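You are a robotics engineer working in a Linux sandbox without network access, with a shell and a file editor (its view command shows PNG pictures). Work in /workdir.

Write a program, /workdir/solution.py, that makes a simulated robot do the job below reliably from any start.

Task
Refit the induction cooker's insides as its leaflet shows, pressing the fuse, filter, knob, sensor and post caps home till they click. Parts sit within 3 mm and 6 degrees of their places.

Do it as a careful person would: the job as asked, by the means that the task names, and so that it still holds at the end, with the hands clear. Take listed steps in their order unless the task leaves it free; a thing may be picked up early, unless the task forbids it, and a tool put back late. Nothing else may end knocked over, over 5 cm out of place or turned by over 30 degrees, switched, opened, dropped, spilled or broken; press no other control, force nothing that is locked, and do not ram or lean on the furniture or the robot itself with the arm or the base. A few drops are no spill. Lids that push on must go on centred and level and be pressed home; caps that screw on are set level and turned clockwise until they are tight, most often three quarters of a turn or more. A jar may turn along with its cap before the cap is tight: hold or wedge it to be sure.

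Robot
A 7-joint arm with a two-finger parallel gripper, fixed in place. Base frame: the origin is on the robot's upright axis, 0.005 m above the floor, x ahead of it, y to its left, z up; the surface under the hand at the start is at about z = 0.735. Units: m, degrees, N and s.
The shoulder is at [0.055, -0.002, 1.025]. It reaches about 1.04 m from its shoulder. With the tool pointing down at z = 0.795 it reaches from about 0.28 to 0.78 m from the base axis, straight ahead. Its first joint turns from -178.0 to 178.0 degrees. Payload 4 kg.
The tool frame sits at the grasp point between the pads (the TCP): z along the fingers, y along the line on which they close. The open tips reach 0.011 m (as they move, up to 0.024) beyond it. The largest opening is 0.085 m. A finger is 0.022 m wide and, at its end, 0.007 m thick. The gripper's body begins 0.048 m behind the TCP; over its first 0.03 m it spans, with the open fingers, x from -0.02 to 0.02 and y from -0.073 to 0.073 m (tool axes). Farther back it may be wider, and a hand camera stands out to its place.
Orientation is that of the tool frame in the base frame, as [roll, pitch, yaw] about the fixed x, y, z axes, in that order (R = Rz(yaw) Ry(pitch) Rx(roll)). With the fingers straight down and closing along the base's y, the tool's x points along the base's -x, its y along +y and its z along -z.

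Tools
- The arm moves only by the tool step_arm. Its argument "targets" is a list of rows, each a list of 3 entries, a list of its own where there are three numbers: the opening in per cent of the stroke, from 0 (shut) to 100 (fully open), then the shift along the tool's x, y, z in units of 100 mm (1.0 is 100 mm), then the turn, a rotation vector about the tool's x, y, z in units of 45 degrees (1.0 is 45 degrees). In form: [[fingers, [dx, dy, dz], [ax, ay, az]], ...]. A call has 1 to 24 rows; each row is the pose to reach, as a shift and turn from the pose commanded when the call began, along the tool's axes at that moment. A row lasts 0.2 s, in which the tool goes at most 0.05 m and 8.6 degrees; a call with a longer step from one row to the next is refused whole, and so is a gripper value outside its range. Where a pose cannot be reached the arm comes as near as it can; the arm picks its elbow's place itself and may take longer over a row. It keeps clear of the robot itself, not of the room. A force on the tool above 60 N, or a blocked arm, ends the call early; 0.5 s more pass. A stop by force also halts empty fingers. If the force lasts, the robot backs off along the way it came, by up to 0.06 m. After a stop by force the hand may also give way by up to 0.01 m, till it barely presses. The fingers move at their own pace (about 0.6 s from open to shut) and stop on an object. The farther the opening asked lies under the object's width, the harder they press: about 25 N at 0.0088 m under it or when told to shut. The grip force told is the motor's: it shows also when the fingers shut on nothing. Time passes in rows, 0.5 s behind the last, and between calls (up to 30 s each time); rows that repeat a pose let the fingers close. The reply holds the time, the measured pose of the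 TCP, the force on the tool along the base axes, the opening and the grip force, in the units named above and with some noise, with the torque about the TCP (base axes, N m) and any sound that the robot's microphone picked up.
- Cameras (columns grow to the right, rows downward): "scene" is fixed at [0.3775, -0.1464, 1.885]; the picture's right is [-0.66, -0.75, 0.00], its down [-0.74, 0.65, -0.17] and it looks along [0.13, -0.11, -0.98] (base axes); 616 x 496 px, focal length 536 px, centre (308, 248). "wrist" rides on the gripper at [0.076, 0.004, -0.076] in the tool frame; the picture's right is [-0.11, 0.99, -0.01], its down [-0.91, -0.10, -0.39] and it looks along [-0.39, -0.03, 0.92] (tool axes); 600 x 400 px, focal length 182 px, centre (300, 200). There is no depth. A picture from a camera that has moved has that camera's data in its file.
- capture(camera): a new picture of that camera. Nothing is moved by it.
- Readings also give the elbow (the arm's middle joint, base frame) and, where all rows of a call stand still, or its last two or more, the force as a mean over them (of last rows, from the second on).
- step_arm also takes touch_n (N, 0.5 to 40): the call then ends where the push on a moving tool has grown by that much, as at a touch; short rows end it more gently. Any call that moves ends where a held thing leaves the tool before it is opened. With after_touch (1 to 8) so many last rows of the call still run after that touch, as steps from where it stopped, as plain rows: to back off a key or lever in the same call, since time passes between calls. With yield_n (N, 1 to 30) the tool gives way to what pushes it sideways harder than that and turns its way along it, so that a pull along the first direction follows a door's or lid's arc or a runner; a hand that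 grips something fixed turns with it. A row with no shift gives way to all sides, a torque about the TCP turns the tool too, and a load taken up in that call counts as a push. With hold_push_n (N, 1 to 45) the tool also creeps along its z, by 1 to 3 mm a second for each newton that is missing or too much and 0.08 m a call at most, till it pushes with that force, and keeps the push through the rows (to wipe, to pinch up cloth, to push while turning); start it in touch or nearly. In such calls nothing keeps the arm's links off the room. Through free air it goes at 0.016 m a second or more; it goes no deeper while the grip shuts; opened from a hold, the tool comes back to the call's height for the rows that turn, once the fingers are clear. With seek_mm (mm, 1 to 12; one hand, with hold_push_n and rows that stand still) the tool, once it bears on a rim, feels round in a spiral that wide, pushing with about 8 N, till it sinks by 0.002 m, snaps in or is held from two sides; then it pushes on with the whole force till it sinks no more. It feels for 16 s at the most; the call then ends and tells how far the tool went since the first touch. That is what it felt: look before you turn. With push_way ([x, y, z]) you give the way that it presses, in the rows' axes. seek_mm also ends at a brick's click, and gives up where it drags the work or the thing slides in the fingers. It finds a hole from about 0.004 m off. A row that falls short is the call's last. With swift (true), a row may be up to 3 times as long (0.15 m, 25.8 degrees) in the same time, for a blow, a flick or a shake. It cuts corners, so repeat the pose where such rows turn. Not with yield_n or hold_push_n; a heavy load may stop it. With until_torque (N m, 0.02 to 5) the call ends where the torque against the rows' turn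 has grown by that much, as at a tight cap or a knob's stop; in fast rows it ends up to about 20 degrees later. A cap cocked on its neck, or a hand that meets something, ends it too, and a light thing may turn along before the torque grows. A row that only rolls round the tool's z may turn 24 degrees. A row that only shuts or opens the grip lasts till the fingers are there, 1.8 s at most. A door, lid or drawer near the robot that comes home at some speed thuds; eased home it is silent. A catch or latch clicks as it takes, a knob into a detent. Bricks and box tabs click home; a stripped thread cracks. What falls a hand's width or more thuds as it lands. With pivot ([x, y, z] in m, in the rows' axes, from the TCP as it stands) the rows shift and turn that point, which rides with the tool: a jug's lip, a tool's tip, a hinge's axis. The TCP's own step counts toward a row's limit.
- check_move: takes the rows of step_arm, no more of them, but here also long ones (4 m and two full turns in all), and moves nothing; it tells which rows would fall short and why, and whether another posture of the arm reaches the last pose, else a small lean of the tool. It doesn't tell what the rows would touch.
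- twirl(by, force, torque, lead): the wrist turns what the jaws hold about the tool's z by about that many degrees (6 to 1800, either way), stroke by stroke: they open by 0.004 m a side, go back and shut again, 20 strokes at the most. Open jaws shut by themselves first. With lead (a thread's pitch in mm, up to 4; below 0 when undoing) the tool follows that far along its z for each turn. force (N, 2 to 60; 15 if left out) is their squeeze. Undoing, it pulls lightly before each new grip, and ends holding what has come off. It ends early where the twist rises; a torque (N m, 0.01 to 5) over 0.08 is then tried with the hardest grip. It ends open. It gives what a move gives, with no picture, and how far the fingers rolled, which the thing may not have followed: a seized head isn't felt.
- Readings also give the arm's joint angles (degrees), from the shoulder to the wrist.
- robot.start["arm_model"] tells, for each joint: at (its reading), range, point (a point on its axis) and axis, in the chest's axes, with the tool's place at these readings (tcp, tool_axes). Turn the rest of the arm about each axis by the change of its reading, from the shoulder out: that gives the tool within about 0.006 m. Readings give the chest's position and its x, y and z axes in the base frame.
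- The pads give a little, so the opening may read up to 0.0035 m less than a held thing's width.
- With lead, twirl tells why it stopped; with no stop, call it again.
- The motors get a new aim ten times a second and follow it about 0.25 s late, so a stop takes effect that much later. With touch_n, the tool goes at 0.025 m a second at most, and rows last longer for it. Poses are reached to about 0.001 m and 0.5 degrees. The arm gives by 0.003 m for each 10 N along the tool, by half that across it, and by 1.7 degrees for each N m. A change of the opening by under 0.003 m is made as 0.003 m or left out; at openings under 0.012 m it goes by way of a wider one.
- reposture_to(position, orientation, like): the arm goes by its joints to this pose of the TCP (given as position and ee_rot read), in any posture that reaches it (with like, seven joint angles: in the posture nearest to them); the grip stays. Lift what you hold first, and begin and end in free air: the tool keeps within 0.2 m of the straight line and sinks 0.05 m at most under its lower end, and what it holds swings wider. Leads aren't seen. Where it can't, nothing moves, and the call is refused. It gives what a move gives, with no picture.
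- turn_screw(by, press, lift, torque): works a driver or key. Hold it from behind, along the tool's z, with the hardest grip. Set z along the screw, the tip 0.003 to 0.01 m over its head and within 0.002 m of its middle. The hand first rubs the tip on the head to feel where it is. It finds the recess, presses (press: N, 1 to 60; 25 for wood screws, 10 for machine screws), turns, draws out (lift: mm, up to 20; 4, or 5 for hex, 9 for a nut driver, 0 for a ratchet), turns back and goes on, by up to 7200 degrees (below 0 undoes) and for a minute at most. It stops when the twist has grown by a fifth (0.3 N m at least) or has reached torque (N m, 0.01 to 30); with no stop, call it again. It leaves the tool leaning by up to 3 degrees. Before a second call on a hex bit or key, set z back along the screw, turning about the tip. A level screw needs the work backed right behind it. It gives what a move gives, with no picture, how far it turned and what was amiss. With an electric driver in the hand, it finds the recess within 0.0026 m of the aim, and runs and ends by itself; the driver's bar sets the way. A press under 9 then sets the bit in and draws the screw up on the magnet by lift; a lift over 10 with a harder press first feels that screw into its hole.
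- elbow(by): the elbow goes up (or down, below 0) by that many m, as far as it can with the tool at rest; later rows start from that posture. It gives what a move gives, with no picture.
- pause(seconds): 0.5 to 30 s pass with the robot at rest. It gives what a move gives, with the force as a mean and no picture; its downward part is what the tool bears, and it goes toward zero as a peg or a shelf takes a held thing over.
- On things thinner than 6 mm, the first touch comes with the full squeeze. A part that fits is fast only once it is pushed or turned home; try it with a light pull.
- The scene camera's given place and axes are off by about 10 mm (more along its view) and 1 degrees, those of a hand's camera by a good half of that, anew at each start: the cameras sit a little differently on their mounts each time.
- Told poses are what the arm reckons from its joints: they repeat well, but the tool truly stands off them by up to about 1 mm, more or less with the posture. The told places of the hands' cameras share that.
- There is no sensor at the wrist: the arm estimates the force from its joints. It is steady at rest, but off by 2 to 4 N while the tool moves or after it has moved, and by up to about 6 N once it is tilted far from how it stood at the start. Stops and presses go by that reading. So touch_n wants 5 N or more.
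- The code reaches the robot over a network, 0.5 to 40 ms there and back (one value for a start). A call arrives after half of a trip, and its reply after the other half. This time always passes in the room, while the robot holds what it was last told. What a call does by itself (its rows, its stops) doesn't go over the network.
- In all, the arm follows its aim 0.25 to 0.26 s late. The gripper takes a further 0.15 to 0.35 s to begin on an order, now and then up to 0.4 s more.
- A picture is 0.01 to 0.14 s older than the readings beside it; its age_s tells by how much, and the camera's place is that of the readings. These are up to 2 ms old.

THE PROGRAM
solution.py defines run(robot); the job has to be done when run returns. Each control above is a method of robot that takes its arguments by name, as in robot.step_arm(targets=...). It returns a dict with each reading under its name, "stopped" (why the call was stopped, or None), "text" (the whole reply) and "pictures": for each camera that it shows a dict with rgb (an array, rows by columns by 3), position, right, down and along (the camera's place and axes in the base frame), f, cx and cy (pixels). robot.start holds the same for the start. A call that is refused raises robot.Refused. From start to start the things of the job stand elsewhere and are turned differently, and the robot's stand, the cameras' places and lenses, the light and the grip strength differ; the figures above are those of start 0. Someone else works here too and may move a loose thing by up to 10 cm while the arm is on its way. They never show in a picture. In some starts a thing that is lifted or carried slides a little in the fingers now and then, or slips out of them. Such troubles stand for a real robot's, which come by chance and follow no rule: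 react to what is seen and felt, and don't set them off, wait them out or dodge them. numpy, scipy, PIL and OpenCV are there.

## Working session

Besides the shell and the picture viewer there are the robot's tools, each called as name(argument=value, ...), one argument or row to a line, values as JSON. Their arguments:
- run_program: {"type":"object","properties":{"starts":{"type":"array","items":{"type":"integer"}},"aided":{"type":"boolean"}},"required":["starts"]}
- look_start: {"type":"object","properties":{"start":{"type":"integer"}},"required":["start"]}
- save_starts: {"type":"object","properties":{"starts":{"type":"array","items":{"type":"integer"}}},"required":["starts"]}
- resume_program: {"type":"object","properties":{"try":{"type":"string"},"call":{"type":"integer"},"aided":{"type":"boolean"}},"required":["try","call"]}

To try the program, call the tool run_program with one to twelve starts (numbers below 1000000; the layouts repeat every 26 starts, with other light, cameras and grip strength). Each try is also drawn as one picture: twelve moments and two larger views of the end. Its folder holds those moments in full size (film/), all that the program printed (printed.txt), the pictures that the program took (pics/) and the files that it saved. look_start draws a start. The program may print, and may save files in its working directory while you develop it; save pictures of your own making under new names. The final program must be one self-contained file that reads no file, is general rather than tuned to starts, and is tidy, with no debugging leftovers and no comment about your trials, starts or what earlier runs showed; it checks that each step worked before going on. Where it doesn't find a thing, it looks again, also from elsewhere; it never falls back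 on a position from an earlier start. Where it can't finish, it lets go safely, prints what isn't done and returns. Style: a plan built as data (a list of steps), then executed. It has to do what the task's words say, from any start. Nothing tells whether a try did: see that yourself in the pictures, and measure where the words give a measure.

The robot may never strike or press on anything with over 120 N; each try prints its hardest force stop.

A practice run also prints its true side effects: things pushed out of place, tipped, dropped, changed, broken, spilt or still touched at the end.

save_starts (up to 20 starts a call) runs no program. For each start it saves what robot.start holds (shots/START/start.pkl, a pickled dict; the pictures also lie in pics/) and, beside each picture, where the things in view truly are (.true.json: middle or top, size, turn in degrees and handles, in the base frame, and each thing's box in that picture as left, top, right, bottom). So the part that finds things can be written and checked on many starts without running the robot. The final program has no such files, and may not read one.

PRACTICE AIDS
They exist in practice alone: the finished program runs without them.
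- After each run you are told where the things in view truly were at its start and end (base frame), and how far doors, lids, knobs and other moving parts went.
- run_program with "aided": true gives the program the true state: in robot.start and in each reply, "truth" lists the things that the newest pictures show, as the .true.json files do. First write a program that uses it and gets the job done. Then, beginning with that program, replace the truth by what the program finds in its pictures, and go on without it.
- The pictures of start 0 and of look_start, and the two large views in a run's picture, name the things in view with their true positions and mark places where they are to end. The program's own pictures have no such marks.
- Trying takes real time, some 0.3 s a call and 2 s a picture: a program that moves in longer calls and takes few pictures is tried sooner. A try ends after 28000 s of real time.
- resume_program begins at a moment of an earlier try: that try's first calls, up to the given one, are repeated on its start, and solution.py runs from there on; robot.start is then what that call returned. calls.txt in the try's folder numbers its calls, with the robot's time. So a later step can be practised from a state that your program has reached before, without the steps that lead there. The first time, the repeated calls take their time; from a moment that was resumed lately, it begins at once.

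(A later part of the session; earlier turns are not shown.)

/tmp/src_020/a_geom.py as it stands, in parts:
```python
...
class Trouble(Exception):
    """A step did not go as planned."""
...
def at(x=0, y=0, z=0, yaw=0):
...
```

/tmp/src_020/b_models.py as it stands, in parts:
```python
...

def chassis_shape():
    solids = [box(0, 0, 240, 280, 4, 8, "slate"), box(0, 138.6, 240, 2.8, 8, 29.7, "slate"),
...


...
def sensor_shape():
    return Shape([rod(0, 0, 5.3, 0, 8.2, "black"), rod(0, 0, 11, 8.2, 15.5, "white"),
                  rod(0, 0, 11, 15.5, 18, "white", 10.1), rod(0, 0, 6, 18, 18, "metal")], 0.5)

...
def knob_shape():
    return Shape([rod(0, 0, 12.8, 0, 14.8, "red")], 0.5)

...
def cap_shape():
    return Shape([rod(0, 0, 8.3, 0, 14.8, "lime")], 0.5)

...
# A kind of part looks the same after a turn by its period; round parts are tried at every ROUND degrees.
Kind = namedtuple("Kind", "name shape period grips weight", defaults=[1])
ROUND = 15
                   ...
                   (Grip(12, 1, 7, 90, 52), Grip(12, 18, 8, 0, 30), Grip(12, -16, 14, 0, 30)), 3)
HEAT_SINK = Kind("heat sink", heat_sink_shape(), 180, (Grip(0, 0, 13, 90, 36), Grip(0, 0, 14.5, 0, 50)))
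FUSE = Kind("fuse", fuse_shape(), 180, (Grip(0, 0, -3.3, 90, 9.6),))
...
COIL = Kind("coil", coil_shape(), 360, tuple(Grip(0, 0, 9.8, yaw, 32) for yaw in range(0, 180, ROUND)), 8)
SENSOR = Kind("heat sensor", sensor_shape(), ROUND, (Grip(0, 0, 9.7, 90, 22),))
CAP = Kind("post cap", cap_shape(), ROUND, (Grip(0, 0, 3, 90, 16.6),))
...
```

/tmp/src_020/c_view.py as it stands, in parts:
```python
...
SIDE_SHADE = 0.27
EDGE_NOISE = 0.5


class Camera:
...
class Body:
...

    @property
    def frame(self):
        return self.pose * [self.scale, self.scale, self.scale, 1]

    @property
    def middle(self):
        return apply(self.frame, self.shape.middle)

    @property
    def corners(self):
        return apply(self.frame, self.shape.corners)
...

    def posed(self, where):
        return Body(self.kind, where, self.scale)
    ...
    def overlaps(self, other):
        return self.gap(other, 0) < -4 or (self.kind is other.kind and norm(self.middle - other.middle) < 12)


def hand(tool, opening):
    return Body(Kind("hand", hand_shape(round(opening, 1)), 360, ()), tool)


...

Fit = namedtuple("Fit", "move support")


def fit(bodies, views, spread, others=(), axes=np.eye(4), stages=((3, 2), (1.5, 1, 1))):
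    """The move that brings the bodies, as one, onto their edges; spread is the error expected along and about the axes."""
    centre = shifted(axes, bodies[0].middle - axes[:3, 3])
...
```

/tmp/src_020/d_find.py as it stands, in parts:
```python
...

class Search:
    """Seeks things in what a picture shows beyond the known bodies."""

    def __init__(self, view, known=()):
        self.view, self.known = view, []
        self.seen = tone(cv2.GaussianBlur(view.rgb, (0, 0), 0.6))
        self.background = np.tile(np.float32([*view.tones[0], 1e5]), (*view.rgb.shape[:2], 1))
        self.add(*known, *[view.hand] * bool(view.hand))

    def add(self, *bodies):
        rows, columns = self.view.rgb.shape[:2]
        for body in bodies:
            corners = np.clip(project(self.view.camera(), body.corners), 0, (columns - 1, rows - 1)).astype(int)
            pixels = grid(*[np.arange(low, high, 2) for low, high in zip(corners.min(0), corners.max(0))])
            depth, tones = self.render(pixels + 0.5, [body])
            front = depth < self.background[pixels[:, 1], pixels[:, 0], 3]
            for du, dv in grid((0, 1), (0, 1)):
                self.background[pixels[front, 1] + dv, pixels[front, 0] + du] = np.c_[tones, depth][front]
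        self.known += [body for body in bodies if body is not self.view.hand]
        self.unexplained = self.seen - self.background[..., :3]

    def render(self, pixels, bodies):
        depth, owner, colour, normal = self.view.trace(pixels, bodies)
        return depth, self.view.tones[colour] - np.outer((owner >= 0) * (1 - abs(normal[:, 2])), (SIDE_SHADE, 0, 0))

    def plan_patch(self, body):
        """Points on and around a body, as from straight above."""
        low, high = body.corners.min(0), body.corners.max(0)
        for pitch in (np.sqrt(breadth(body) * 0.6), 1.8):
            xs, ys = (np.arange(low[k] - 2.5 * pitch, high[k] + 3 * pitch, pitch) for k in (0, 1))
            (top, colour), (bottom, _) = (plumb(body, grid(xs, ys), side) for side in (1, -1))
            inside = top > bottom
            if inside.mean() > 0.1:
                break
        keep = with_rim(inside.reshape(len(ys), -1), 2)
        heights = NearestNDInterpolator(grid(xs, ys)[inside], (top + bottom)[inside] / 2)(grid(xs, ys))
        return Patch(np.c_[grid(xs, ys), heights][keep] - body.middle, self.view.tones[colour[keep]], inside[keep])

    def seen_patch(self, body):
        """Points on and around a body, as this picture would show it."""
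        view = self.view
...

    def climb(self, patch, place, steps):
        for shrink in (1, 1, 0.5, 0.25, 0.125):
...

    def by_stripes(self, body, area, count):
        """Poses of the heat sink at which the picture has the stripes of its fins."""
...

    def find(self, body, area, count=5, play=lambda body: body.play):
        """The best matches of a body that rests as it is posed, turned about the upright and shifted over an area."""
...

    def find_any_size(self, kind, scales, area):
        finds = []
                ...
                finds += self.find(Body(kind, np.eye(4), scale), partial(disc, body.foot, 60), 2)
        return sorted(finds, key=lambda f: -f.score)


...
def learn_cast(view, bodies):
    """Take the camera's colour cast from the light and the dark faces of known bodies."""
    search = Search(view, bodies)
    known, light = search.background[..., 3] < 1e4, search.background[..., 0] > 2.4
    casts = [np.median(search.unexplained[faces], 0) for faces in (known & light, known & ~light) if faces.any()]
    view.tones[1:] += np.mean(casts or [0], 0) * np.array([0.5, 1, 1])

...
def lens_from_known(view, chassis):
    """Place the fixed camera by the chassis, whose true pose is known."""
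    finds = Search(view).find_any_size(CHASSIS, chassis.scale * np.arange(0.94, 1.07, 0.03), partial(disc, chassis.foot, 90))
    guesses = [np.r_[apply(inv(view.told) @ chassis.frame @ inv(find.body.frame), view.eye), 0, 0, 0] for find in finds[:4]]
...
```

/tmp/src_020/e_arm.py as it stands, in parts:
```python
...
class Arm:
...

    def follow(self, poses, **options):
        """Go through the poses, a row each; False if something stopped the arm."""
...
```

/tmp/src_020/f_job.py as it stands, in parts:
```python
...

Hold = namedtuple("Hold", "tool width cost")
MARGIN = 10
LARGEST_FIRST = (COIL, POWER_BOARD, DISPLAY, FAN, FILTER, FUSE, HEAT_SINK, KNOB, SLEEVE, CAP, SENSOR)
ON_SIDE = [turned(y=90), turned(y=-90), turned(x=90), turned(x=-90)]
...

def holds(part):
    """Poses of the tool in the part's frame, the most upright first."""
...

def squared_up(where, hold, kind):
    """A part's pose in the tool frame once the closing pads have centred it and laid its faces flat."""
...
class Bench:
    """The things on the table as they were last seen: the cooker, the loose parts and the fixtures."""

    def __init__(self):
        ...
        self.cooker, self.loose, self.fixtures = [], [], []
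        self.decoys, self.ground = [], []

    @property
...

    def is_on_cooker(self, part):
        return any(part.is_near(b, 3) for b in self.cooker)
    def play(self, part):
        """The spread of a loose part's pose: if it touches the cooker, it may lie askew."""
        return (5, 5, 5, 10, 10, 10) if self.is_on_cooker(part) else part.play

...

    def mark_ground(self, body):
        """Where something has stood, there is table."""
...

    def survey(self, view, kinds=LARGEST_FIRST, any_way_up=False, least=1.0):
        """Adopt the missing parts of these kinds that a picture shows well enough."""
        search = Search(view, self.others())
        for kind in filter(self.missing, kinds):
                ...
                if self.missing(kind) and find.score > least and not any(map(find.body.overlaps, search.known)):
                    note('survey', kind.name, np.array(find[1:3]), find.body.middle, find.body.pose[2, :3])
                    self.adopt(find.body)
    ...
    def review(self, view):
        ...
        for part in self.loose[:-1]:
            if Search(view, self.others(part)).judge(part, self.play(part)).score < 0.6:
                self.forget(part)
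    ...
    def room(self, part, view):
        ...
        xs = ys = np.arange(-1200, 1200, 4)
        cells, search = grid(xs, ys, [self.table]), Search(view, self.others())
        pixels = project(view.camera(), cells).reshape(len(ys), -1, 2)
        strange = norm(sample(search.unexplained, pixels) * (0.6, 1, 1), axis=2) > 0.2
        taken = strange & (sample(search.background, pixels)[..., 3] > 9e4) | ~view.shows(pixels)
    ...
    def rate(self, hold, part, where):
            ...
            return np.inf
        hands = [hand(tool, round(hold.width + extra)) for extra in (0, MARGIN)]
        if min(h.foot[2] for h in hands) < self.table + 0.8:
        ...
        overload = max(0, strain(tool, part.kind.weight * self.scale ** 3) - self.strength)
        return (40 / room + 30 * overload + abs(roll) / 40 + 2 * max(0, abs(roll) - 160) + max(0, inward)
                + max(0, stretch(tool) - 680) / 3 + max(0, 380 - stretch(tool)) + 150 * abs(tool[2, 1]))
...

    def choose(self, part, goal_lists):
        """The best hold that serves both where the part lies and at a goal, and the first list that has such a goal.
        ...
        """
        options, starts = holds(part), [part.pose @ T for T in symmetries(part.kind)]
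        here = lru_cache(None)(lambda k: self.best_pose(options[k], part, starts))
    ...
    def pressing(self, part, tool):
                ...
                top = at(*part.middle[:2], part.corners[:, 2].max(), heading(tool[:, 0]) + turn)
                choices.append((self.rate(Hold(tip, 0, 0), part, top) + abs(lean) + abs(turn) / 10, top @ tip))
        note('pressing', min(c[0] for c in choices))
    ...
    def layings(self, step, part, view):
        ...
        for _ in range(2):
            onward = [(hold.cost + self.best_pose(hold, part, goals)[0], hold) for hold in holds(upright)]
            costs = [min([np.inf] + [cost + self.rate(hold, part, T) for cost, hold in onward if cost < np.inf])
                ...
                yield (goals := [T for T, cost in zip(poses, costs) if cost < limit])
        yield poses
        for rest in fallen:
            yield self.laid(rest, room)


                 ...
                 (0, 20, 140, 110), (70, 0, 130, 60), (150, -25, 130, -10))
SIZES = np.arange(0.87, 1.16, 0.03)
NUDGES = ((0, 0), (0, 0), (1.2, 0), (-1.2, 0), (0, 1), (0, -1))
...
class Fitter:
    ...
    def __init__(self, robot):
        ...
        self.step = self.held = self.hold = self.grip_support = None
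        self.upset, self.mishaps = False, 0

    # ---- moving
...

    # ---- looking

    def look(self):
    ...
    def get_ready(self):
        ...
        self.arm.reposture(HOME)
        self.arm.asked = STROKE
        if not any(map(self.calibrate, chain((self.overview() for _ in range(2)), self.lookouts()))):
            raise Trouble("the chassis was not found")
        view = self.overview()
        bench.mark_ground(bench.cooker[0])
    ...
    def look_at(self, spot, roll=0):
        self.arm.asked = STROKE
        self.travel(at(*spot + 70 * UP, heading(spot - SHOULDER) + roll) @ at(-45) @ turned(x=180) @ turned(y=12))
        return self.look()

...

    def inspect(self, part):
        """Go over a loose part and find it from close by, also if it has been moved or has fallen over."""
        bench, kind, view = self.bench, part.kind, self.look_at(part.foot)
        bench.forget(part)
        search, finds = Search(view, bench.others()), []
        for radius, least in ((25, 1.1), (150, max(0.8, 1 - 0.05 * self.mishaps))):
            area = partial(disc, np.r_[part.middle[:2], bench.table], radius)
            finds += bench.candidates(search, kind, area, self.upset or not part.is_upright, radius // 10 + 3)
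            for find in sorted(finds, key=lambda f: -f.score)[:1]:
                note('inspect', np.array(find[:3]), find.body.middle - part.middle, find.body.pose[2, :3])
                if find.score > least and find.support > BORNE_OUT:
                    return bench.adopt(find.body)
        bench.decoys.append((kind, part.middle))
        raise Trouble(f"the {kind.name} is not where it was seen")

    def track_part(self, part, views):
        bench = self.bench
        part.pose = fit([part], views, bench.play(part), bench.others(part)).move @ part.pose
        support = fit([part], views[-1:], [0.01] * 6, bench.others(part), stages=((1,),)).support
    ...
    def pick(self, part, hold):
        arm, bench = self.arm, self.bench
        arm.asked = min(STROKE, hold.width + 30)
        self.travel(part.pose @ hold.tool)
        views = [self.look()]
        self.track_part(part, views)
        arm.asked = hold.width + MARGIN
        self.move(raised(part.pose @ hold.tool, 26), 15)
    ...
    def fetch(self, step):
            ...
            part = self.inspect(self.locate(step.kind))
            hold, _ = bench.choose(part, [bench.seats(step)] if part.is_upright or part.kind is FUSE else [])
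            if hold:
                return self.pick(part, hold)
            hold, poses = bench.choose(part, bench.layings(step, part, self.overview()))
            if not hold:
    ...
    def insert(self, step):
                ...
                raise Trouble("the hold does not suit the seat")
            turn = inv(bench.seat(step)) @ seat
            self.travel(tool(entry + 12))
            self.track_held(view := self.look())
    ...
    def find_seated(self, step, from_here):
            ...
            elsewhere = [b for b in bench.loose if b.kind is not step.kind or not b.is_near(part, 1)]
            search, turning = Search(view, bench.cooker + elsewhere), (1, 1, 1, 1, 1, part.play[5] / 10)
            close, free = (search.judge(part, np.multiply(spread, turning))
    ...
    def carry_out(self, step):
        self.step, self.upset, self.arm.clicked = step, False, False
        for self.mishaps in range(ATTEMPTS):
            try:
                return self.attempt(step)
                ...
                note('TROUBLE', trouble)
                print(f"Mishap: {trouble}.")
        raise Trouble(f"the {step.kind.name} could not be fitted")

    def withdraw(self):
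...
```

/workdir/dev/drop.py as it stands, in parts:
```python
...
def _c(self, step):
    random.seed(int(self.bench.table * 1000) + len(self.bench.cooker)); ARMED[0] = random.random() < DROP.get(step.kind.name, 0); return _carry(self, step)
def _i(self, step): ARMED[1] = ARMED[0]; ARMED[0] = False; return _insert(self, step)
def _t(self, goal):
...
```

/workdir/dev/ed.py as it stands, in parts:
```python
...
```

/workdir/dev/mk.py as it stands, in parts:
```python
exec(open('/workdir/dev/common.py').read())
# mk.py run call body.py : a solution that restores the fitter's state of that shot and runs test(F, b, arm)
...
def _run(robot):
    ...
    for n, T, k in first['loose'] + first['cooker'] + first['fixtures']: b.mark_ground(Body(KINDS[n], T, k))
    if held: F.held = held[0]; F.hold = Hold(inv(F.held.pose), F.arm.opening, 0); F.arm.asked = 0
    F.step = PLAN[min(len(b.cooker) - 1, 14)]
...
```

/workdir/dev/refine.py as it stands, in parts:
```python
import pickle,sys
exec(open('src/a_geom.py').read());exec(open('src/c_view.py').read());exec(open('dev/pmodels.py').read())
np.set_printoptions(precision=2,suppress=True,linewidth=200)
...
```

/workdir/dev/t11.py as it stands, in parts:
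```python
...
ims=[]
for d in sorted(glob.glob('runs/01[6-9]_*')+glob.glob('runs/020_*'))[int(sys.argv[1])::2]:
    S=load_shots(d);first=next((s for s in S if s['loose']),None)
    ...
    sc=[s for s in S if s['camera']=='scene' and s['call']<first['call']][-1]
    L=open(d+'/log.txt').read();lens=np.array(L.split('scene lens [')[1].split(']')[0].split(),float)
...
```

```bash
cd /workdir && cat > /tmp/e1.py <<'E'
import sys; sys.path.insert(0,'dev')
from ed import Ed
with Ed('src/b_models.py') as e:
    e.rep('''def chassis_shape():''','''def underside(r, colour, z=0):
    return moved(turned(x=180), rod(0, 0, r, -z, -z, colour))


def chassis_shape():''')
    e.rep('''rod(0, 0, 6, 18, 18, "metal")], 0.5)''','''rod(0, 0, 6, 18, 18, "metal"), *underside(5.3, "white")], 0.5)''')
    e.rep('''14.8, "red")]''','''14.8, "red"), *underside(3.4, "hole")]''')
    e.rep('''14.8, "lime")]''','''14.8, "lime"), *underside(4, "hole")]''')
    e.rep('''Kind = namedtuple("Kind", "name shape period grips weight", defaults=[1])''',
'''# Its doubt is how much better than others it has to match a picture: it may have look-alikes, or the table's colour.
Kind = namedtuple("Kind", "name shape period grips weight doubt", defaults=[1, 0])''')
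    e.rep('Grip(0, 0, 14.5, 0, 50)))','Grip(0, 0, 14.5, 0, 50)), doubt=-0.2)')
    e.rep('(Grip(0, 0, 9.7, 90, 22),))','(Grip(0, 0, 9.7, 90, 22),), doubt=0.1)')
with Ed('src/c_view.py') as e:
    e.rep('EDGE_NOISE = 0.5\n','EDGE_NOISE = 0.5\nASKEW = (5, 5, 5, 15, 15, 15)\n')
    e.sub('    @property\n    def play(self):','    def posed(','''    @property
    def is_level(self):
        return abs(self.pose[2, :3]).max() > 0.99999

    @property
    def play(self):
        """The spread of its pose: on a level surface it can only shift and turn."""
        return (10, 10, 0.03, 0.01, 0.01, 0.01 if self.period == ROUND else 10) if self.is_level else ASKEW

''')
    e.sub('        return self.gap(other, 0) < -4','\n\ndef hand(','''        core = Body(self.kind, self.pose @ pose(self.shape.middle * self.scale / 2), self.scale / 2)
        return core.gap(other, 0) < -0.4
''')
with Ed('src/d_find.py') as e:
    i=e.s.index('    def climb(');j=e.s.index('    def by_stripes(');e.s=e.s[:i]+e.s[j:]
    e.sub('class Search:','        self.seen = tone','''class Backdrop:
    """A picture, set against what the table and the known bodies account for."""

    def __init__(self, view, known):
        self.view = view
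''')
    e.rep('        self.known += [body for body in bodies if body is not self.view.hand]\n','')
    e.sub('    def find(self, body, area','    def find_any_size','''
class Search:
    """Seeks things in what some pictures show beyond the known bodies."""

    def __init__(self, views, known=()):
        self.views, self.known = views, list(known)
        self.backdrops = [Backdrop(view, known) for view in views]

    def add(self, body):
        self.known.append(body)
        for backdrop in self.backdrops:
            backdrop.add(body)

    def matcher(self, patch_of, body, average=np.mean):
        """A function that gives the pictures' likeness to a body at some places."""
        patches = [(backdrop, patch_of(backdrop, body)) for backdrop in self.backdrops]
        return lambda places: average([b.likeness(patch, np.array(places)) for b, patch in patches], 0)

    def judge(self, body, spread):
        """Fit a body that is nearly in place to its edges, and tell how well it matches the pictures."""
        move, support = fit([body], self.views, spread, self.known, stages=FAR_OFF if spread is ASKEW else NEAR)
        body = body.posed(move @ body.pose)
        (likeness,) = self.matcher(Backdrop.seen_patch, body, np.median)([np.r_[body.middle, 0]])
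        return Find(likeness + support, likeness, support, body)

    def settled(self, body, steps):
        return put(body, climb(self.matcher(Backdrop.seen_patch, body), np.r_[body.middle, 0], steps))

    def by_colour(self, body, area, count):
        """Poses of a body, on any of the spots that area(step) lists, at which the pictures have its colours."""
        step, period, view = min(breadth(body) / 3, 25), body.period, self.views[0]
        turn = 0 if period == ROUND else min(np.degrees(step / body.radius), 20)
        match, steps = self.matcher(Backdrop.plan_patch, body), np.array([step, step, 0, turn]) / 2
        spots, turns = area(step) + (0, 0, body.middle[2]), np.arange(0, period, turn or period)
        spots = spots[view.shows(project(view.camera(), spots), -60)]
        if not len(spots):
            return []
        places = np.c_[np.repeat(spots, len(turns), 0), np.tile(turns, len(spots))]
        places = [climb(match, place, steps) for place in peaks(places, match(places), 2.5 * step, period, 4 * count)]
        origin, arm = put(body, places[match(places).argmax()]).pose[:3, 3], body.middle - body.pose[:3, 3]
        about = [np.r_[apply(at(*origin, yaw), arm), yaw] for yaw in range(0, period, 3)]
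        places = np.array(places + [climb(match, about[match(about).argmax()], steps / 2)])
        return [self.settled(put(body, p), steps) for p in peaks(places, match(places), 2.5 * step, period, count)]

    def find(self, body, area, count):
        """The best matches of a body, turned about the upright and shifted over an area; in several views, also askew."""
        guesses = self.by_colour(body, area, count)
        if body.kind is HEAT_SINK and body.is_upright:
            guesses += self.backdrops[0].by_stripes(body, area, count)
        finds = best_first(self.judge(guess, guess.play) for guess in guesses)
        if len(self.views) > 1:
            finds += [self.judge(self.settled(find.body, (2, 2, 5, 0)), ASKEW) for find in finds[:count]]
        return best_first(finds)

''')
    e.rep('        return sorted(finds, key=lambda f: -f.score)\n','        return best_first(finds)\n')
    e.rep('class Backdrop:','''def climb(match, place, steps):
    for shrink in (1, 1, 0.5, 0.25, 0.125):
        places = place + grid(*[(-step, 0, step) if step else (0,) for step in steps]) * shrink
        place = places[match(places).argmax()]
    return place


def best_first(finds):
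    return sorted(finds, key=lambda find: -find.score)


class Backdrop:''')
    e.sub('    search = Search(view, bodies)','    view.tones[1:] +=','''    backdrop = Backdrop(view, bodies)
    known, light = backdrop.background[..., 3] < 1e4, backdrop.background[..., 0] > 2.4
    casts = [np.median(backdrop.unexplained[faces], 0) for faces in (known & light, known & ~light) if faces.any()]
''')
    e.rep('Search(view)','Search([view])')
with Ed('src/c_view.py') as e:
    e.rep('Fit = namedtuple("Fit", "move support")\n','''Fit = namedtuple("Fit", "move support")
# The stages of a fit, each with the windows (pixels) in which edges are sought.
NEAR = ((3, 2), (1.5, 1, 1))
FAR_OFF = ((7, 5, 4), *NEAR)
''')
    e.rep('stages=((3, 2), (1.5, 1, 1))):','stages=NEAR):')
with Ed('src/e_arm.py') as e:
    e.rep('    def follow(self','''    @property
    def is_twisted(self):
        return self.joints[5] < 0 or abs(self.joints[4]) > 90 or abs(self.joints[2]) > 70

    def follow(self''')
with Ed('src/f_job.py') as e:
    e.rep('Hold = namedtuple("Hold", "tool width cost")\nMARGIN = 10\n','''# A hold: the tool's pose in the part's frame, the width it grips, the opening on the way there, and how awkward it is.
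Hold = namedtuple("Hold", "tool width opening cost")
''')
    e.sub('def holds(part):','def squared_up','''def plain_stances(grip):
    """Ways for the pads to stand on a grip, as (height, lean, shift along them, depth), no lower than it allows."""
    for lean in range(-60, 61, 6):
        sine = abs(np.sin(np.radians(lean)))
        along = max(0, 11 - 2 / (sine + 1e-6))
        yield grip.z + (11 - along) * sine, lean, np.sign(lean) * along, 0


@lru_cache(None)
def holds(kind, scale, fallen):
    """The holds on a kind of part, the handiest first; one that has fallen may be taken from any side."""
    found, part = [], Body(kind, np.eye(4), scale)
    for grip in kind.grips:
        extra = 12 * (grip.width != kind.grips[0].width)
        grip = Grip(*np.multiply(grip, (scale, scale, scale, 1, scale)))
        stances = [(*stance, 10, extra) for stance in plain_stances(grip)]
        if fallen and kind.weight == 1:
            stances += [(max(grip.z + 2, part.middle[2]), lean, along, depth, 6, extra + 60 + abs(along) - 2 * depth)
                        for lean, along, depth in grid(range(-180, 180, 15), (-7, 0, 7), (2, 5))]
        for height, lean, along, depth, margin, cost in stances:
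            tools = [at(grip.x, grip.y, height, grip.yaw + flip) @ turned(x=180) @ turned(y=lean)
                     @ at(along, 0, depth - fingertip(grip.width)) for flip in (-90, 90)]
            found += [Hold(tool, grip.width, grip.width + margin, cost + abs(lean)) for tool in tools
                      if hand(tool, round(grip.width + margin)).gap(part, 2) > 0.7]
    return sorted(found, key=lambda hold: hold.cost)


''')
    e.rep('        self.decoys, self.ground = [], []\n','        self.decoys, self.snags, self.ground = [], [], []\n')
    e.sub('    def is_on_cooker(','    def mark_ground','''    def doubt(self, part, expected, views):
        """How much better than usual so many views have to show a part at this pose: clutter and print deceive."""
        clutter = (0.3 * any(part.is_near(b, 3) for b in self.cooker)
                   + 0.5 * any(part.is_near(b, 12) for b in self.leaflets))
        return (part.kind.doubt + 0.1 * (not part.is_level) + 0.04 * (1 - part.pose[:, 2] @ expected.pose[:, 2])
                + clutter / views / part.kind.weight)

    def candidates(self, search, expected, area, any_way_up, count):
        """What pictures show in an area of a part like the expected one, the best first."""
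        guises = rests(expected.kind, self.scale)[:None if any_way_up else 1]
        if expected.kind is FUSE:
            guises = [resting(LOADED_CRADLE, self.scale)] + guises * any_way_up
        area = partial(self.surfaces, area) if any_way_up else area
        return best_first(find._replace(score=find.score - self.doubt(find.body, expected, len(search.views)))
                          for guise in guises for find in search.find(guise, area, count)
                          if not any(map(find.body.overlaps, search.known)))

''')
    e.sub('        search = Search(view, self.others())','                    note(\'survey\'','''        search, area = Search([view], self.others()), partial(sector, self.table)
        for kind in filter(self.missing, kinds):
            finds = self.candidates(search, resting(kind, self.scale), area, any_way_up, 30 // kind.weight)
            for find in best_first(f._replace(score=f.score - 0.15 * self.letdowns(f.body)) for f in finds):
                if self.missing(kind) and find.score > least and not any(map(find.body.overlaps, search.known)):
''')
    e.rep('    def survey(self','''    def letdowns(self, part):
        """How often a part was sought in vain at this spot."""
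        return sum(norm(part.middle - spot) < 20 for spot in self.decoys)

    def survey(self''')
    e.rep('Search(view, self.others(part)).judge(part, self.play(part))','Search([view], self.others(part)).judge(part, part.play)')
    e.rep('cells, search = grid(xs, ys, [self.table]), Search(view, self.others())','cells, backdrop = grid(xs, ys, [self.table]), Backdrop(view, self.others())')
    e.rep('sample(search.','sample(backdrop.')
    e.rep('hands = [hand(tool, round(hold.width + extra)) for extra in (0, MARGIN)]','hands = [hand(tool, round(opening)) for opening in (hold.width, hold.opening)]')
    e.rep('''        return (40 / room + 30 * overload''','''        snags = sum(norm((tool - T)[:3, 3]) < 25 and norm(turn_of(inv(T) @ tool)) < 20 for T in self.snags)
        return (40 / room + 8 * snags ** 2 + 30 * overload''')
    e.rep('def choose(self, part, goal_lists):','def choose(self, part, options, goal_lists):')
    e.rep('options, starts = holds(part), [part.pose @ T for T in symmetries(part.kind)]','starts = [part.pose @ T for T in symmetries(part.kind)]')
    e.rep('Hold(tip, 0, 0)','Hold(tip, 0, 0, 0)')
    e.rep('for hold in holds(upright)]','for hold in holds(part.kind, self.scale, False)]')
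    e.rep('Search(view)','Search([view])'); e.rep('Search(view, ','Search([view], ')
    e.rep('bench.play(part)','part.play')
    e.rep('hold.width + MARGIN','hold.opening')
    e.rep('''        self.arm.asked = STROKE
        self.travel(at(*spot''','''        self.arm.asked = STROKE
        if self.arm.is_twisted:
            self.straighten()
        self.travel(at(*spot''')
    e.rep('''    # ---- looking
''','''    def straighten(self):
        """Bring the arm back into its usual posture, high up and near the robot."""
        self.rise()
        azimuth, _, _, roll, _, _ = here = self.arm.polar
        self.arm.follow(sweep(here, np.array([azimuth, *polar(HOME)[1:3], roll, 0, 0]), 42))
        note('straighten', self.arm.joints)
        self.arm.reposture(HOME)

    # ---- looking
''')
    e.sub('    def inspect(self','    def track_part','''    def inspect(self, part):
        """Go over a loose part and find it from close by; if it may have been moved or have fallen, from three sides."""
        bench, views = self.bench, []
        bench.forget(part)
        for rolls, radius, least in LOOKS[self.mishaps > 0 or not part.is_upright:]:
            views += [self.look_at(part.foot, roll) for roll in rolls[len(views):]]
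            area = partial(disc, np.r_[part.middle[:2], bench.table], radius)
            finds = bench.candidates(Search(views, bench.others()), part, area, self.upset and len(views) > 1, 6)
            for find in finds[:1]:
                note('inspect', np.array(find[:3]), find.body.middle - part.middle, find.body.pose[2, :3], true_offset(find.body, np.eye(3)))
                if find.score > least - 0.02 * self.mishaps and find.support > BORNE_OUT:
                    return bench.adopt(find.body)
        bench.decoys.append(part.middle)
        raise Trouble(f"the {part.kind.name} is not where it was seen")

''')
    e.rep('SIZES = np','''# Close looks at a part: the hand's rolls, how far around it is sought and the score that it needs.
LOOKS = (((0,), 25, 1.1), ((0, -75, 75), 150, 1.0))
SIZES = np''')
    e.sub('            hold, _ = bench.choose(part','            self.pick(part, hold)\n            self.put_aside','''            if part.is_upright or part.kind is FUSE:
                hold, _ = bench.choose(part, holds(part.kind, bench.scale, False), [bench.seats(step)])
                if hold:
                    return self.pick(part, hold)
            layings = bench.layings(step, part, self.overview())
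            hold, poses = bench.choose(part, holds(part.kind, bench.scale, self.upset), layings)
            if not hold:
                bench.forget(part)
                bench.decoys.append(part.middle)
                break
''')
    e.rep('''        yield poses
        for rest in fallen:
            yield self.laid(rest, room)
''','''        yield poses
        for rest in (upright, *fallen):  # the fingertips may reach a little under a part that is turned over
            yield [raised(T, 4) for T in self.laid(rest, room)]
''')
    e.rep('''        arm.asked = min(STROKE, hold.width + 30)
        self.travel(part.pose @ hold.tool)
''','''        arm.asked, self.aim = min(STROKE, hold.width + 30), part.pose @ hold.tool
        self.travel(self.aim)
''')
    e.rep('''            turn = inv(bench.seat(step)) @ seat
''','''            turn, self.aim = inv(bench.seat(step)) @ seat, seat @ self.hold.tool
''')
    e.rep('''        self.upset, self.mishaps = False, 0
''','''        self.aim, self.upset, self.mishaps = HOME, False, 0
''')
    e.rep('''        for self.mishaps in range(ATTEMPTS):
''','''        self.bench.decoys, self.bench.snags = [], []
        for self.mishaps in range(ATTEMPTS):
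            self.aim = HOME
''')
    e.rep('''                print(f"Mishap: {trouble}.")
''','''                print(f"Mishap: {trouble}.")
                self.bench.snags.append(self.aim)
''')
    e.rep('part.play[5] / 10)','0.001 if part.period == ROUND else 1)')
with Ed('dev/mk.py') as e:
    e.rep('F.arm.opening, 0)','F.arm.opening, F.arm.opening + 10, 0)')
E
python3 /tmp/e1.py && sh dev/build.sh && cat > dev/t12.py <<'E'
exec(open('/workdir/dev/common.py').read())
# the sensor's stem colour
D=sorted(glob.glob('runs/01[7-9]_*')+glob.glob('runs/020_*'));cases=[]
for d in D:
    S={s['call']:s for s in load_shots(d)};on=False;n=0
    for l in open(d+'/log.txt'):
        if '=====' in l: on='sensor' in l
        if on and 'inspect' in l:
            c=int(l[1:].split()[0]);s=S[c]
            o=[o for o in s['truth'] if o['name']=='heat sensor']
            if o and norm(np.array(o[0]['centre'])*1000-s['tool'][:3,3])<140 and (d,c) not in [x[:2] for x in cases] and n<3: cases.append((d,c,s,o[0]));n+=1
for d,c,s,o in cases:
    v=shot_view(s);B=[b for b in shot_bodies(s,'cooker','loose','fixtures') if b.kind is not SENSOR];se=Search([v],B);out=[]
    for col in ('black','grey','metal','white'):
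        K=SENSOR._replace(shape=Shape([SENSOR.shape.solids[0]._replace(colour=col)]+SENSOR.shape.solids[1:],.5))
        p=np.array(o['centre'])*1000;p[2]=s['table']+8*B[0].scale*(p[2]>s['table']+14)
        out.append(np.array([se.find(g,partial(disc,p,25),3)[0][1:3] for g in rests(K,B[0].scale)[::2]]).ravel())
    print(d[5:],c,o['tilt'],*out)
E
export OMP_NUM_THREADS=1; python3 dev/t12.py
```

```text
unused ['NAMES']
no such attr set() unused attr {'__getattr__'}
017_start0 425 0 [0.7  0.69 0.59 0.66] [0.7  0.69 0.61 0.66] [0.7  0.69 0.61 0.72] [0.7  0.69 0.61 0.72]
017_start1 429 0 [0.83 0.75 0.67 0.53] [0.83 0.75 0.74 0.52] [0.83 0.75 0.77 0.56] [0.83 0.75 0.79 0.56]
017_start3 426 0 [0.71 0.65 0.74 0.7 ] [0.71 0.65 0.77 0.7 ] [0.71 0.65 0.78 0.7 ] [0.71 0.65 0.79 0.7 ]
017_start6 513 0 [0.89 0.68 0.77 0.61] [0.89 0.68 0.81 0.61] [0.89 0.68 0.82 0.62] [0.89 0.68 0.83 0.62]
017_start7 468 0 [0.87 0.66 0.8  0.63] [0.87 0.66 0.82 0.63] [0.87 0.66 0.82 0.63] [0.87 0.66 0.83 0.63]
017_start8 491 0 [0.86 0.63 0.8  0.53] [0.86 0.63 0.8  0.53] [0.86 0.63 0.8  0.54] [0.86 0.63 0.8  0.54]
018_start1 604 0 [0.83 0.73 0.66 0.54] [0.83 0.73 0.74 0.54] [0.83 0.73 0.78 0.59] [0.83 0.73 0.8  0.59]
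018_start13 428 0 [0.81 0.54 0.76 0.66] [0.81 0.54 0.77 0.66] [0.81 0.54 0.77 0.66] [0.81 0.54 0.77 0.66]
018_start14 435 0 [0.79 0.66 0.68 0.59] [0.79 0.66 0.71 0.59] [0.79 0.66 0.73 0.65] [0.79 0.66 0.73 0.65]
018_start15 443 0 [0.61 0.72 0.53 0.65] [0.61 0.72 0.55 0.65] [0.61 0.72 0.56 0.66] [0.61 0.72 0.56 0.66]
018_start16 456 0 [0.9  0.68 0.82 0.5 ] [0.9  0.68 0.85 0.5 ] [0.9  0.68 0.86 0.51] [0.9  0.68 0.86 0.51]
018_start4 610 0 [0.49 0.69 0.39 0.54] [0.49 0.69 0.4  0.54] [0.49 0.69 0.4  0.56] [0.49 0.69 0.4  0.56]
018_start9 438 0 [0.81 0.7  0.77 0.62] [0.81 0.7  0.8  0.62] [0.81 0.7  0.82 0.62] [0.81 0.7  0.82 0.62]
019_start18 482 0 [0.76 0.62 0.67 0.46] [0.76 0.62 0.7  0.46] [0.76 0.62 0.72 0.48] [0.76 0.62 0.72 0.48]
019_start18 524 180 [0.69 0.62 0.68 0.67] [0.69 0.62 0.71 0.67] [0.69 0.62 0.72 0.73] [0.69 0.62 0.72 0.73]
019_start18 582 180 [0.74 0.63 0.65 0.7 ] [0.74 0.63 0.73 0.7 ] [0.74 0.63 0.56 0.51] [0.74 0.63 0.59 0.51]
019_start19 504 0 [0.84 0.77 0.74 0.59] [0.84 0.77 0.78 0.58] [0.84 0.77 0.79 0.57] [0.84 0.77 0.8  0.57]
019_start19 531 180 [0.65 0.5  0.47 0.47] [0.65 0.5  0.6  0.47] [0.65 0.5  0.66 0.49] [0.65 0.5  0.68 0.49]
019_start19 557 180 [0.71 0.71 0.69 0.78] [0.71 0.71 0.74 0.77] [0.71 0.71 0.76 0.78] [0.71 0.71 0.76 0.78]
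020_start25 444 0 [0.75 0.62 0.68 0.62] [0.75 0.62 0.74 0.62] [0.75 0.62 0.76 0.63] [0.75 0.62 0.77 0.63]
020_start32 412 0 [0.85 0.7  0.74 0.6 ] [0.85 0.7  0.77 0.6 ] [0.85 0.7  0.79 0.61] [0.85 0.7  0.79 0.61]
020_start43 435 0 [0.82 0.66 0.79 0.62] [0.82 0.66 0.81 0.62] [0.82 0.66 0.82 0.63] [0.82 0.66 0.82 0.63]
020_start44 446 0 [0.85 0.68 0.76 0.62] [0.85 0.68 0.81 0.62] [0.85 0.68 0.83 0.66] [0.85 0.68 0.84 0.66]
020_start46 434 0 [0.87 0.72 0.76 0.6 ] [0.87 0.72 0.8  0.6 ] [0.87 0.72 0.81 0.64] [0.87 0.72 0.82 0.64]
020_start47 435 0 [0.83 0.64 0.73 0.54] [0.83 0.64 0.77 0.54] [0.83 0.64 0.78 0.6 ] [0.83 0.64 0.79 0.6 ]
020_start48 447 0 [0.85 0.67 0.75 0.61] [0.85 0.67 0.79 0.61] [0.85 0.67 0.8  0.62] [0.85 0.67 0.81 0.62]
```

```bash
cd /workdir && cat > /tmp/e2.py <<'E'
import sys; sys.path.insert(0,'dev')
from ed import Ed
with Ed('src/b_models.py') as e:
    e.rep('rod(0, 0, 5.3, 0, 8.2, "black")','rod(0, 0, 5.3, 0, 8.2, "metal")')
    e.rep('''def underside(r, colour, z=0):
    return moved(turned(x=180), rod(0, 0, r, -z, -z, colour))''','''def underside(r, colour):
    return moved(turned(x=180), rod(0, 0, r, 0, 0, colour))''')
with Ed('src/f_job.py') as e:
    e.rep('''        self.travel(at(*spot + 70 * UP, heading(spot - SHOULDER) + roll) @ at(-45) @ turned(x=180) @ turned(y=12))
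''','''        above = at(*spot + 70 * UP, heading(spot - SHOULDER) + roll)
        self.travel(above @ at(-10 if roll else -45) @ turned(x=180) @ turned(y=12))
''')
with Ed('dev/drop.py') as e:
    e.rep("; return _carry(self, step)\n","""
    try: _carry(self, step)
    except Trouble as t:
        note('GAVE UP', t); print('GAVE UP', t)
        if step.kind in (POWER_BOARD, COIL, DISPLAY): raise
        self.withdraw(); self.bench.loose = [b for b in self.bench.loose if b.kind is not step.kind]
ATTEMPTS = 6
""")
E
python3 /tmp/e2.py && cat > dev/bd.sh <<'E'
cd /workdir; sh dev/build.sh; cat dev/drop.py >> solution.py; echo "DROP = $1
_print = print
def print(*a, **k):
    if 'file' in k or not str(a[0]).startswith('Mishap'): _print(*a, **k)" >> solution.py
E
sh dev/bd.sh "{k.name: 0.35 for k in LARGEST_FIRST}"
```

```text
unused ['NAMES']
no such attr set() unused attr {'__getattr__'}
```

run_program(
  starts=[45,47,26,27],
  aided=true,
)

```text
start 45: the program ran to its end; ended at 3253 s after 1887 calls; force stops 0; side effects: none; picture: runs/023_start45/film.png
truly, at the start (base frame, m): cooker chassis middle [0.433, -0.395, 0.762], turned -149.0 degrees; power board middle [0.748, -0.262, 0.746], turned -158.0 degrees; heat sink middle [0.666, -0.177, 0.745], turned -171.0 degrees; cooling fan middle [0.685, -0.03, 0.742], turned 60.0 degrees; display board middle [0.497, -0.12, 0.742], turned -127.0 degrees; induction coil middle [0.321, -0.757, 0.742], turned 130.0 degrees; blue sleeve middle [0.499, -0.587, 0.746], turned -31.0 degrees; blue sleeve middle [0.207, -0.402, 0.746], turned -14.0 degrees; blue sleeve middle [0.013, -0.604, 0.746], turned -155.0 degrees; ceramic fuse middle [0.584, -0.202, 0.745], turned 70.0 degrees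; mains filter middle [0.52, -0.205, 0.745], turned 36.0 degrees; red dial knob middle [0.22, -0.456, 0.74], turned -91.0 degrees; heat sensor middle [0.291, -0.48, 0.742], turned -90.0 degrees; green post cap middle [0.591, -0.124, 0.74], turned -74.0 degrees; green post cap middle [0.237, -0.487, 0.74], turned -155.0 degrees; green post cap middle [0.125, -0.492, 0.74], turned 35.0 degrees
truly, at the end (base frame, m): cooker chassis middle [0.433, -0.395, 0.762], turned -149.0 degrees; power board middle [0.477, -0.467, 0.76], turned -149.0 degrees; heat sink middle [0.525, -0.455, 0.761], turned -149.0 degrees; cooling fan middle [0.46, -0.34, 0.749], turned 31.0 degrees; display board middle [0.375, -0.3, 0.756], turned -148.0 degrees; induction coil middle [0.431, -0.393, 0.785], turned -149.0 degrees; blue sleeve middle [0.393, -0.33, 0.764], turned -26.0 degrees; blue sleeve middle [0.378, -0.465, 0.764], turned -119.0 degrees; ceramic fuse middle [0.421, -0.482, 0.757], turned 31.0 degrees; mains filter middle [0.371, -0.394, 0.752], turned 31.0 degrees; red dial knob middle [0.339, -0.323, 0.764], turned -157.0 degrees; heat sensor middle [0.438, -0.403, 0.795], turned -168.0 degrees; green post cap middle [0.521, -0.378, 0.789], turned -44.0 degrees; green post cap middle [0.237, -0.487, 0.74], turned -155.0 degrees; green post cap middle [0.226, -0.504, 0.741], turned -26.0 degrees
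GAVE UP the post cap could not be fitted
GAVE UP the post cap could not be fitted
All parts are fitted.

start 47: the program ran to its end; ended at 5172 s after 2909 calls; force stops 0; side effects: none; picture: runs/023_start47/film.png
truly, at the start (base frame, m): cooker chassis middle [0.424, -0.514, 0.767], turned -156.0 degrees; power board middle [0.768, -0.318, 0.751], turned -180.0 degrees; heat sink middle [0.609, -0.221, 0.749], turned -142.0 degrees; cooling fan middle [0.506, -0.288, 0.746], turned 95.0 degrees; display board middle [0.422, -0.19, 0.746], turned -125.0 degrees; induction coil middle [0.231, -0.797, 0.746], turned -137.0 degrees; blue sleeve middle [0.009, -0.786, 0.751], turned 56.0 degrees; blue sleeve middle [0.535, -0.158, 0.751], turned -82.0 degrees; blue sleeve middle [0.123, -0.612, 0.751], turned -115.0 degrees; ceramic fuse middle [0.585, -0.133, 0.75], turned 39.0 degrees; mains filter middle [0.167, -0.591, 0.749], turned -99.0 degrees; red dial knob middle [0.057, -0.591, 0.744], turned 6.0 degrees; heat sensor middle [0.286, -0.377, 0.746], turned 39.0 degrees; green post cap middle [0.067, -0.631, 0.744], turned 72.0 degrees; green post cap middle [0.605, -0.425, 0.744], turned 69.0 degrees; green post cap middle [0.165, -0.513, 0.744], turned -112.0 degrees
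truly, at the end (base frame, m): cooker chassis middle [0.424, -0.514, 0.767], turned -156.0 degrees; power board middle [0.462, -0.597, 0.765], turned -156.0 degrees; heat sink middle [0.515, -0.591, 0.766], turned -155.0 degrees; cooling fan middle [0.494, -0.329, 0.758], turned 78.0 degrees; display board middle [0.375, -0.405, 0.761], turned -156.0 degrees; induction coil middle [0.423, -0.512, 0.793], turned -156.0 degrees; blue sleeve middle [0.39, -0.439, 0.769], turned 98.0 degrees; blue sleeve middle [0.356, -0.583, 0.769], turned -113.0 degrees; ceramic fuse middle [0.4, -0.607, 0.763], turned 24.0 degrees; mains filter middle [0.357, -0.505, 0.757], turned 24.0 degrees; red dial knob middle [0.56, -0.239, 0.744], turned 48.0 degrees; heat sensor middle [0.429, -0.524, 0.803], turned 161.0 degrees; green post cap middle [0.52, -0.508, 0.797], turned -140.0 degrees; green post cap middle [0.355, -0.469, 0.752], turned 2.0 degrees; green post cap middle [0.165, -0.513, 0.744], turned -112.0 degrees
GAVE UP the fan could not be fitted
GAVE UP the knob could not be fitted
GAVE UP the post cap could not be fitted
GAVE UP the post cap could not be fitted
All parts are fitted.

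start 26: the program ran to its end; ended at 3325 s after 1839 calls; force stops 0; side effects: none; picture: runs/023_start26/film.png
truly, at the start (base frame, m): cooker chassis middle [0.476, -0.34, 0.768], turned -131.0 degrees; power board middle [0.776, -0.272, 0.75], turned -131.0 degrees; heat sink middle [0.624, -0.158, 0.749], turned 41.0 degrees; cooling fan middle [0.71, -0.165, 0.745], turned 71.0 degrees; display board middle [0.559, -0.072, 0.746], turned -129.0 degrees; induction coil middle [0.387, -0.653, 0.745], turned 39.0 degrees; blue sleeve middle [0.304, -0.433, 0.75], turned 13.0 degrees; blue sleeve middle [0.264, -0.387, 0.75], turned -106.0 degrees; blue sleeve middle [0.251, -0.553, 0.75], turned 167.0 degrees; ceramic fuse middle [0.786, -0.06, 0.749], turned -100.0 degrees; mains filter middle [0.682, -0.093, 0.748], turned 33.0 degrees; red dial knob middle [0.191, -0.557, 0.743], turned -71.0 degrees; heat sensor middle [0.729, 0.078, 0.745], turned 133.0 degrees; green post cap middle [0.314, -0.793, 0.743], turned -67.0 degrees; green post cap middle [0.242, -0.612, 0.743], turned 168.0 degrees; green post cap middle [0.273, -0.511, 0.743], turned 155.0 degrees
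truly, at the end (base frame, m): cooker chassis middle [0.477, -0.34, 0.768], turned -131.0 degrees; power board middle [0.555, -0.418, 0.774], turned -118.0 degrees; heat sink middle [0.594, -0.377, 0.776], turned -118.0 degrees; cooling fan middle [0.487, -0.271, 0.754], turned 139.0 degrees; display board middle [0.382, -0.258, 0.761], turned -131.0 degrees; induction coil middle [0.474, -0.338, 0.794], turned -131.0 degrees; blue sleeve middle [0.411, -0.283, 0.77], turned 35.0 degrees; blue sleeve middle [0.441, -0.434, 0.77], turned -174.0 degrees; mains filter middle [0.409, -0.36, 0.757], turned -131.0 degrees; red dial knob middle [0.57, -0.15, 0.743], turned 112.0 degrees; heat sensor middle [0.485, -0.347, 0.805], turned 86.0 degrees; green post cap middle [0.442, -0.435, 0.799], turned -54.0 degrees; green post cap middle [0.565, -0.291, 0.799], turned -67.0 degrees
GAVE UP the fuse could not be fitted
GAVE UP the knob could not be fitted
GAVE UP the post cap could not be fitted
All parts are fitted.

start 27: the program ran to its end; ended at 2309 s after 1406 calls; force stops 0; side effects: none; picture: runs/023_start27/film.png
truly, at the start (base frame, m): cooker chassis middle [0.38, -0.457, 0.772], turned -134.0 degrees; power board middle [0.679, -0.336, 0.755], turned 69.0 degrees; heat sink middle [0.556, -0.315, 0.753], turned -154.0 degrees; cooling fan middle [0.601, -0.133, 0.75], turned 42.0 degrees; display board middle [0.46, -0.208, 0.75], turned -156.0 degrees; induction coil middle [0.16, -0.695, 0.75], turned 58.0 degrees; blue sleeve middle [0.169, -0.473, 0.755], turned 160.0 degrees; blue sleeve middle [-0.011, -0.606, 0.755], turned -60.0 degrees; blue sleeve middle [0.029, -0.545, 0.755], turned 8.0 degrees; ceramic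 fuse middle [0.066, -0.515, 0.754], turned 102.0 degrees; mains filter middle [0.475, -0.264, 0.753], turned 50.0 degrees; red dial knob middle [0.614, -0.264, 0.748], turned 117.0 degrees; heat sensor middle [0.119, -0.434, 0.75], turned -104.0 degrees; green post cap middle [0.53, -0.247, 0.748], turned -170.0 degrees; green post cap middle [0.307, -0.265, 0.748], turned 34.0 degrees; green post cap middle [0.163, -0.392, 0.748], turned -149.0 degrees
truly, at the end (base frame, m): cooker chassis middle [0.381, -0.457, 0.772], turned -134.0 degrees; power board middle [0.449, -0.523, 0.77], turned -134.0 degrees; heat sink middle [0.499, -0.496, 0.771], turned 46.0 degrees; cooling fan middle [0.394, -0.388, 0.758], turned 46.0 degrees; display board middle [0.289, -0.37, 0.765], turned -134.0 degrees; induction coil middle [0.378, -0.455, 0.799], turned -134.0 degrees; blue sleeve middle [0.341, -0.55, 0.774], turned -109.0 degrees; blue sleeve middle [0.317, -0.397, 0.774], turned -25.0 degrees; blue sleeve middle [0.472, -0.413, 0.774], turned 25.0 degrees; mains filter middle [0.312, -0.473, 0.762], turned 46.0 degrees; red dial knob middle [0.52, -0.3, 0.748], turned -134.0 degrees; heat sensor middle [0.389, -0.465, 0.81], turned -79.0 degrees; green post cap middle [0.317, -0.396, 0.803], turned -108.0 degrees; green post cap middle [0.34, -0.55, 0.803], turned 126.0 degrees; green post cap middle [0.472, -0.413, 0.803], turned -140.0 degrees; fuse rest middle [0.066, -0.515, 0.747], turned -78.0 degrees
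GAVE UP the knob could not be fitted
All parts are fitted.
```

```bash
cd /workdir && export OMP_NUM_THREADS=1 && cat > dev/sum.py <<'E'
import sys,re
for d in sys.argv[1:]:
    print(d)
    for blk in open(d+'/log.txt').read().split('=====')[1:]:
        T=re.findall(r'\[(\d+) \d+\] (?:TROUBLE|GAVE) (.*)',blk);name=blk.split('\n')[0].strip()
        if T: print('  ',name,'asides',blk.count('aside'),'|'.join(c+' '+t.replace('the '+name,'').replace('the ','').replace('is not where it was seen','notseen').replace('does not lie as it was seen','notlie').strip()[:34] for c,t in T))
E
python3 dev/sum.py runs/023_*; python3 dev/dropped.py runs/023_*
```

```text
runs/023_start26
   heat sink asides 0 81 DROPPED heat sink
   fuse asides 0 172 does not sit in its place|189 notseen|212 notseen|235 notseen|258 notseen|284 hand cannot get at|284 UP  could not be fitted
   fan asides 0 353 DROPPED fan
   display board asides 0 420 DROPPED display board
   knob asides 5 489 DROPPED knob|567 does not go into its seat|663 does not go into its seat|759 does not go into its seat|856 does not go into its seat|952 does not go into its seat|952 UP  could not be fitted
   sleeve asides 2 990 DROPPED sleeve
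   post cap asides 0 1286 DROPPED post cap|1303 notseen
   post cap asides 2 1388 DROPPED post cap
   post cap asides 0 1569 notseen|1623 notseen|1678 notseen|1723 was not found|1779 notseen|1834 notseen|1834 UP  could not be fitted
runs/023_start27
   filter asides 0 150 DROPPED filter
   display board asides 0 263 DROPPED display board
   knob asides 3 331 DROPPED knob|351 hand cannot get at|412 notseen|436 notseen|595 does not go into its seat|689 does not go into its seat|689 UP  could not be fitted
   sleeve asides 2 727 DROPPED sleeve
   sleeve asides 0 869 DROPPED sleeve
   coil asides 0 975 DROPPED coil|1009 part could not be lifted|1046 part could not be lifted|1084 part could not be lifted|1121 part could not be lifted
   post cap asides 0 1226 DROPPED post cap
   post cap asides 0 1348 DROPPED post cap
runs/023_start45
   display board asides 0 224 DROPPED display board
   knob asides 0 292 DROPPED knob
   sleeve asides 0 368 DROPPED sleeve
   heat sensor asides 2 538 DROPPED heat sensor|592 notseen|614 notseen|637 notseen|659 notseen
   post cap asides 25 808 DROPPED post cap|987 hand cannot get at|1168 hand cannot get at|1359 hand cannot get at|1546 hand cannot get at|1736 hand cannot get at|1736 UP  could not be fitted
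   post cap asides 0 1755 notlie|1777 notlie|1801 notlie|1826 notlie|1850 notlie|1883 DROPPED post cap|1883 UP  could not be fitted
runs/023_start47
   heat sink asides 0 88 DROPPED heat sink
   fuse asides 0 157 DROPPED fuse
   fan asides 0 272 DROPPED fan|289 notseen|351 notseen|412 notseen|476 notseen|540 notseen|540 UP  could not be fitted
   display board asides 0 565 DROPPED display board
   knob asides 5 633 DROPPED knob|711 does not go into its seat|806 does not go into its seat|901 does not go into its seat|996 does not go into its seat|1091 does not go into its seat|1091 UP  could not be fitted
   sleeve asides 0 1129 DROPPED sleeve
   sleeve asides 1 1198 DROPPED sleeve
   coil asides 0 1339 DROPPED coil
   heat sensor asides 3 1411 DROPPED heat sensor|1512 notlie|1534 notseen|1572 notlie
   post cap asides 8 1691 DROPPED post cap|1872 hand cannot get at
   post cap asides 12 2063 DROPPED post cap|2244 hand cannot get at|2434 does not go into its seat|2527 does not go into its seat|2621 does not go into its seat|2714 does not go into its seat|2714 UP  could not be fitted
   post cap asides 0 2753 DROPPED post cap|2778 arm fell short (stopped in row 4: |2809 arm fell short (stopped in row 3: |2840 arm fell short (stopped in row 3: |2873 arm fell short (stopped in row 3: |2903 arm fell short (stopped in row 4: |2903 UP  could not be fitted
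runs/023_start45 1883 post cap unseen
```

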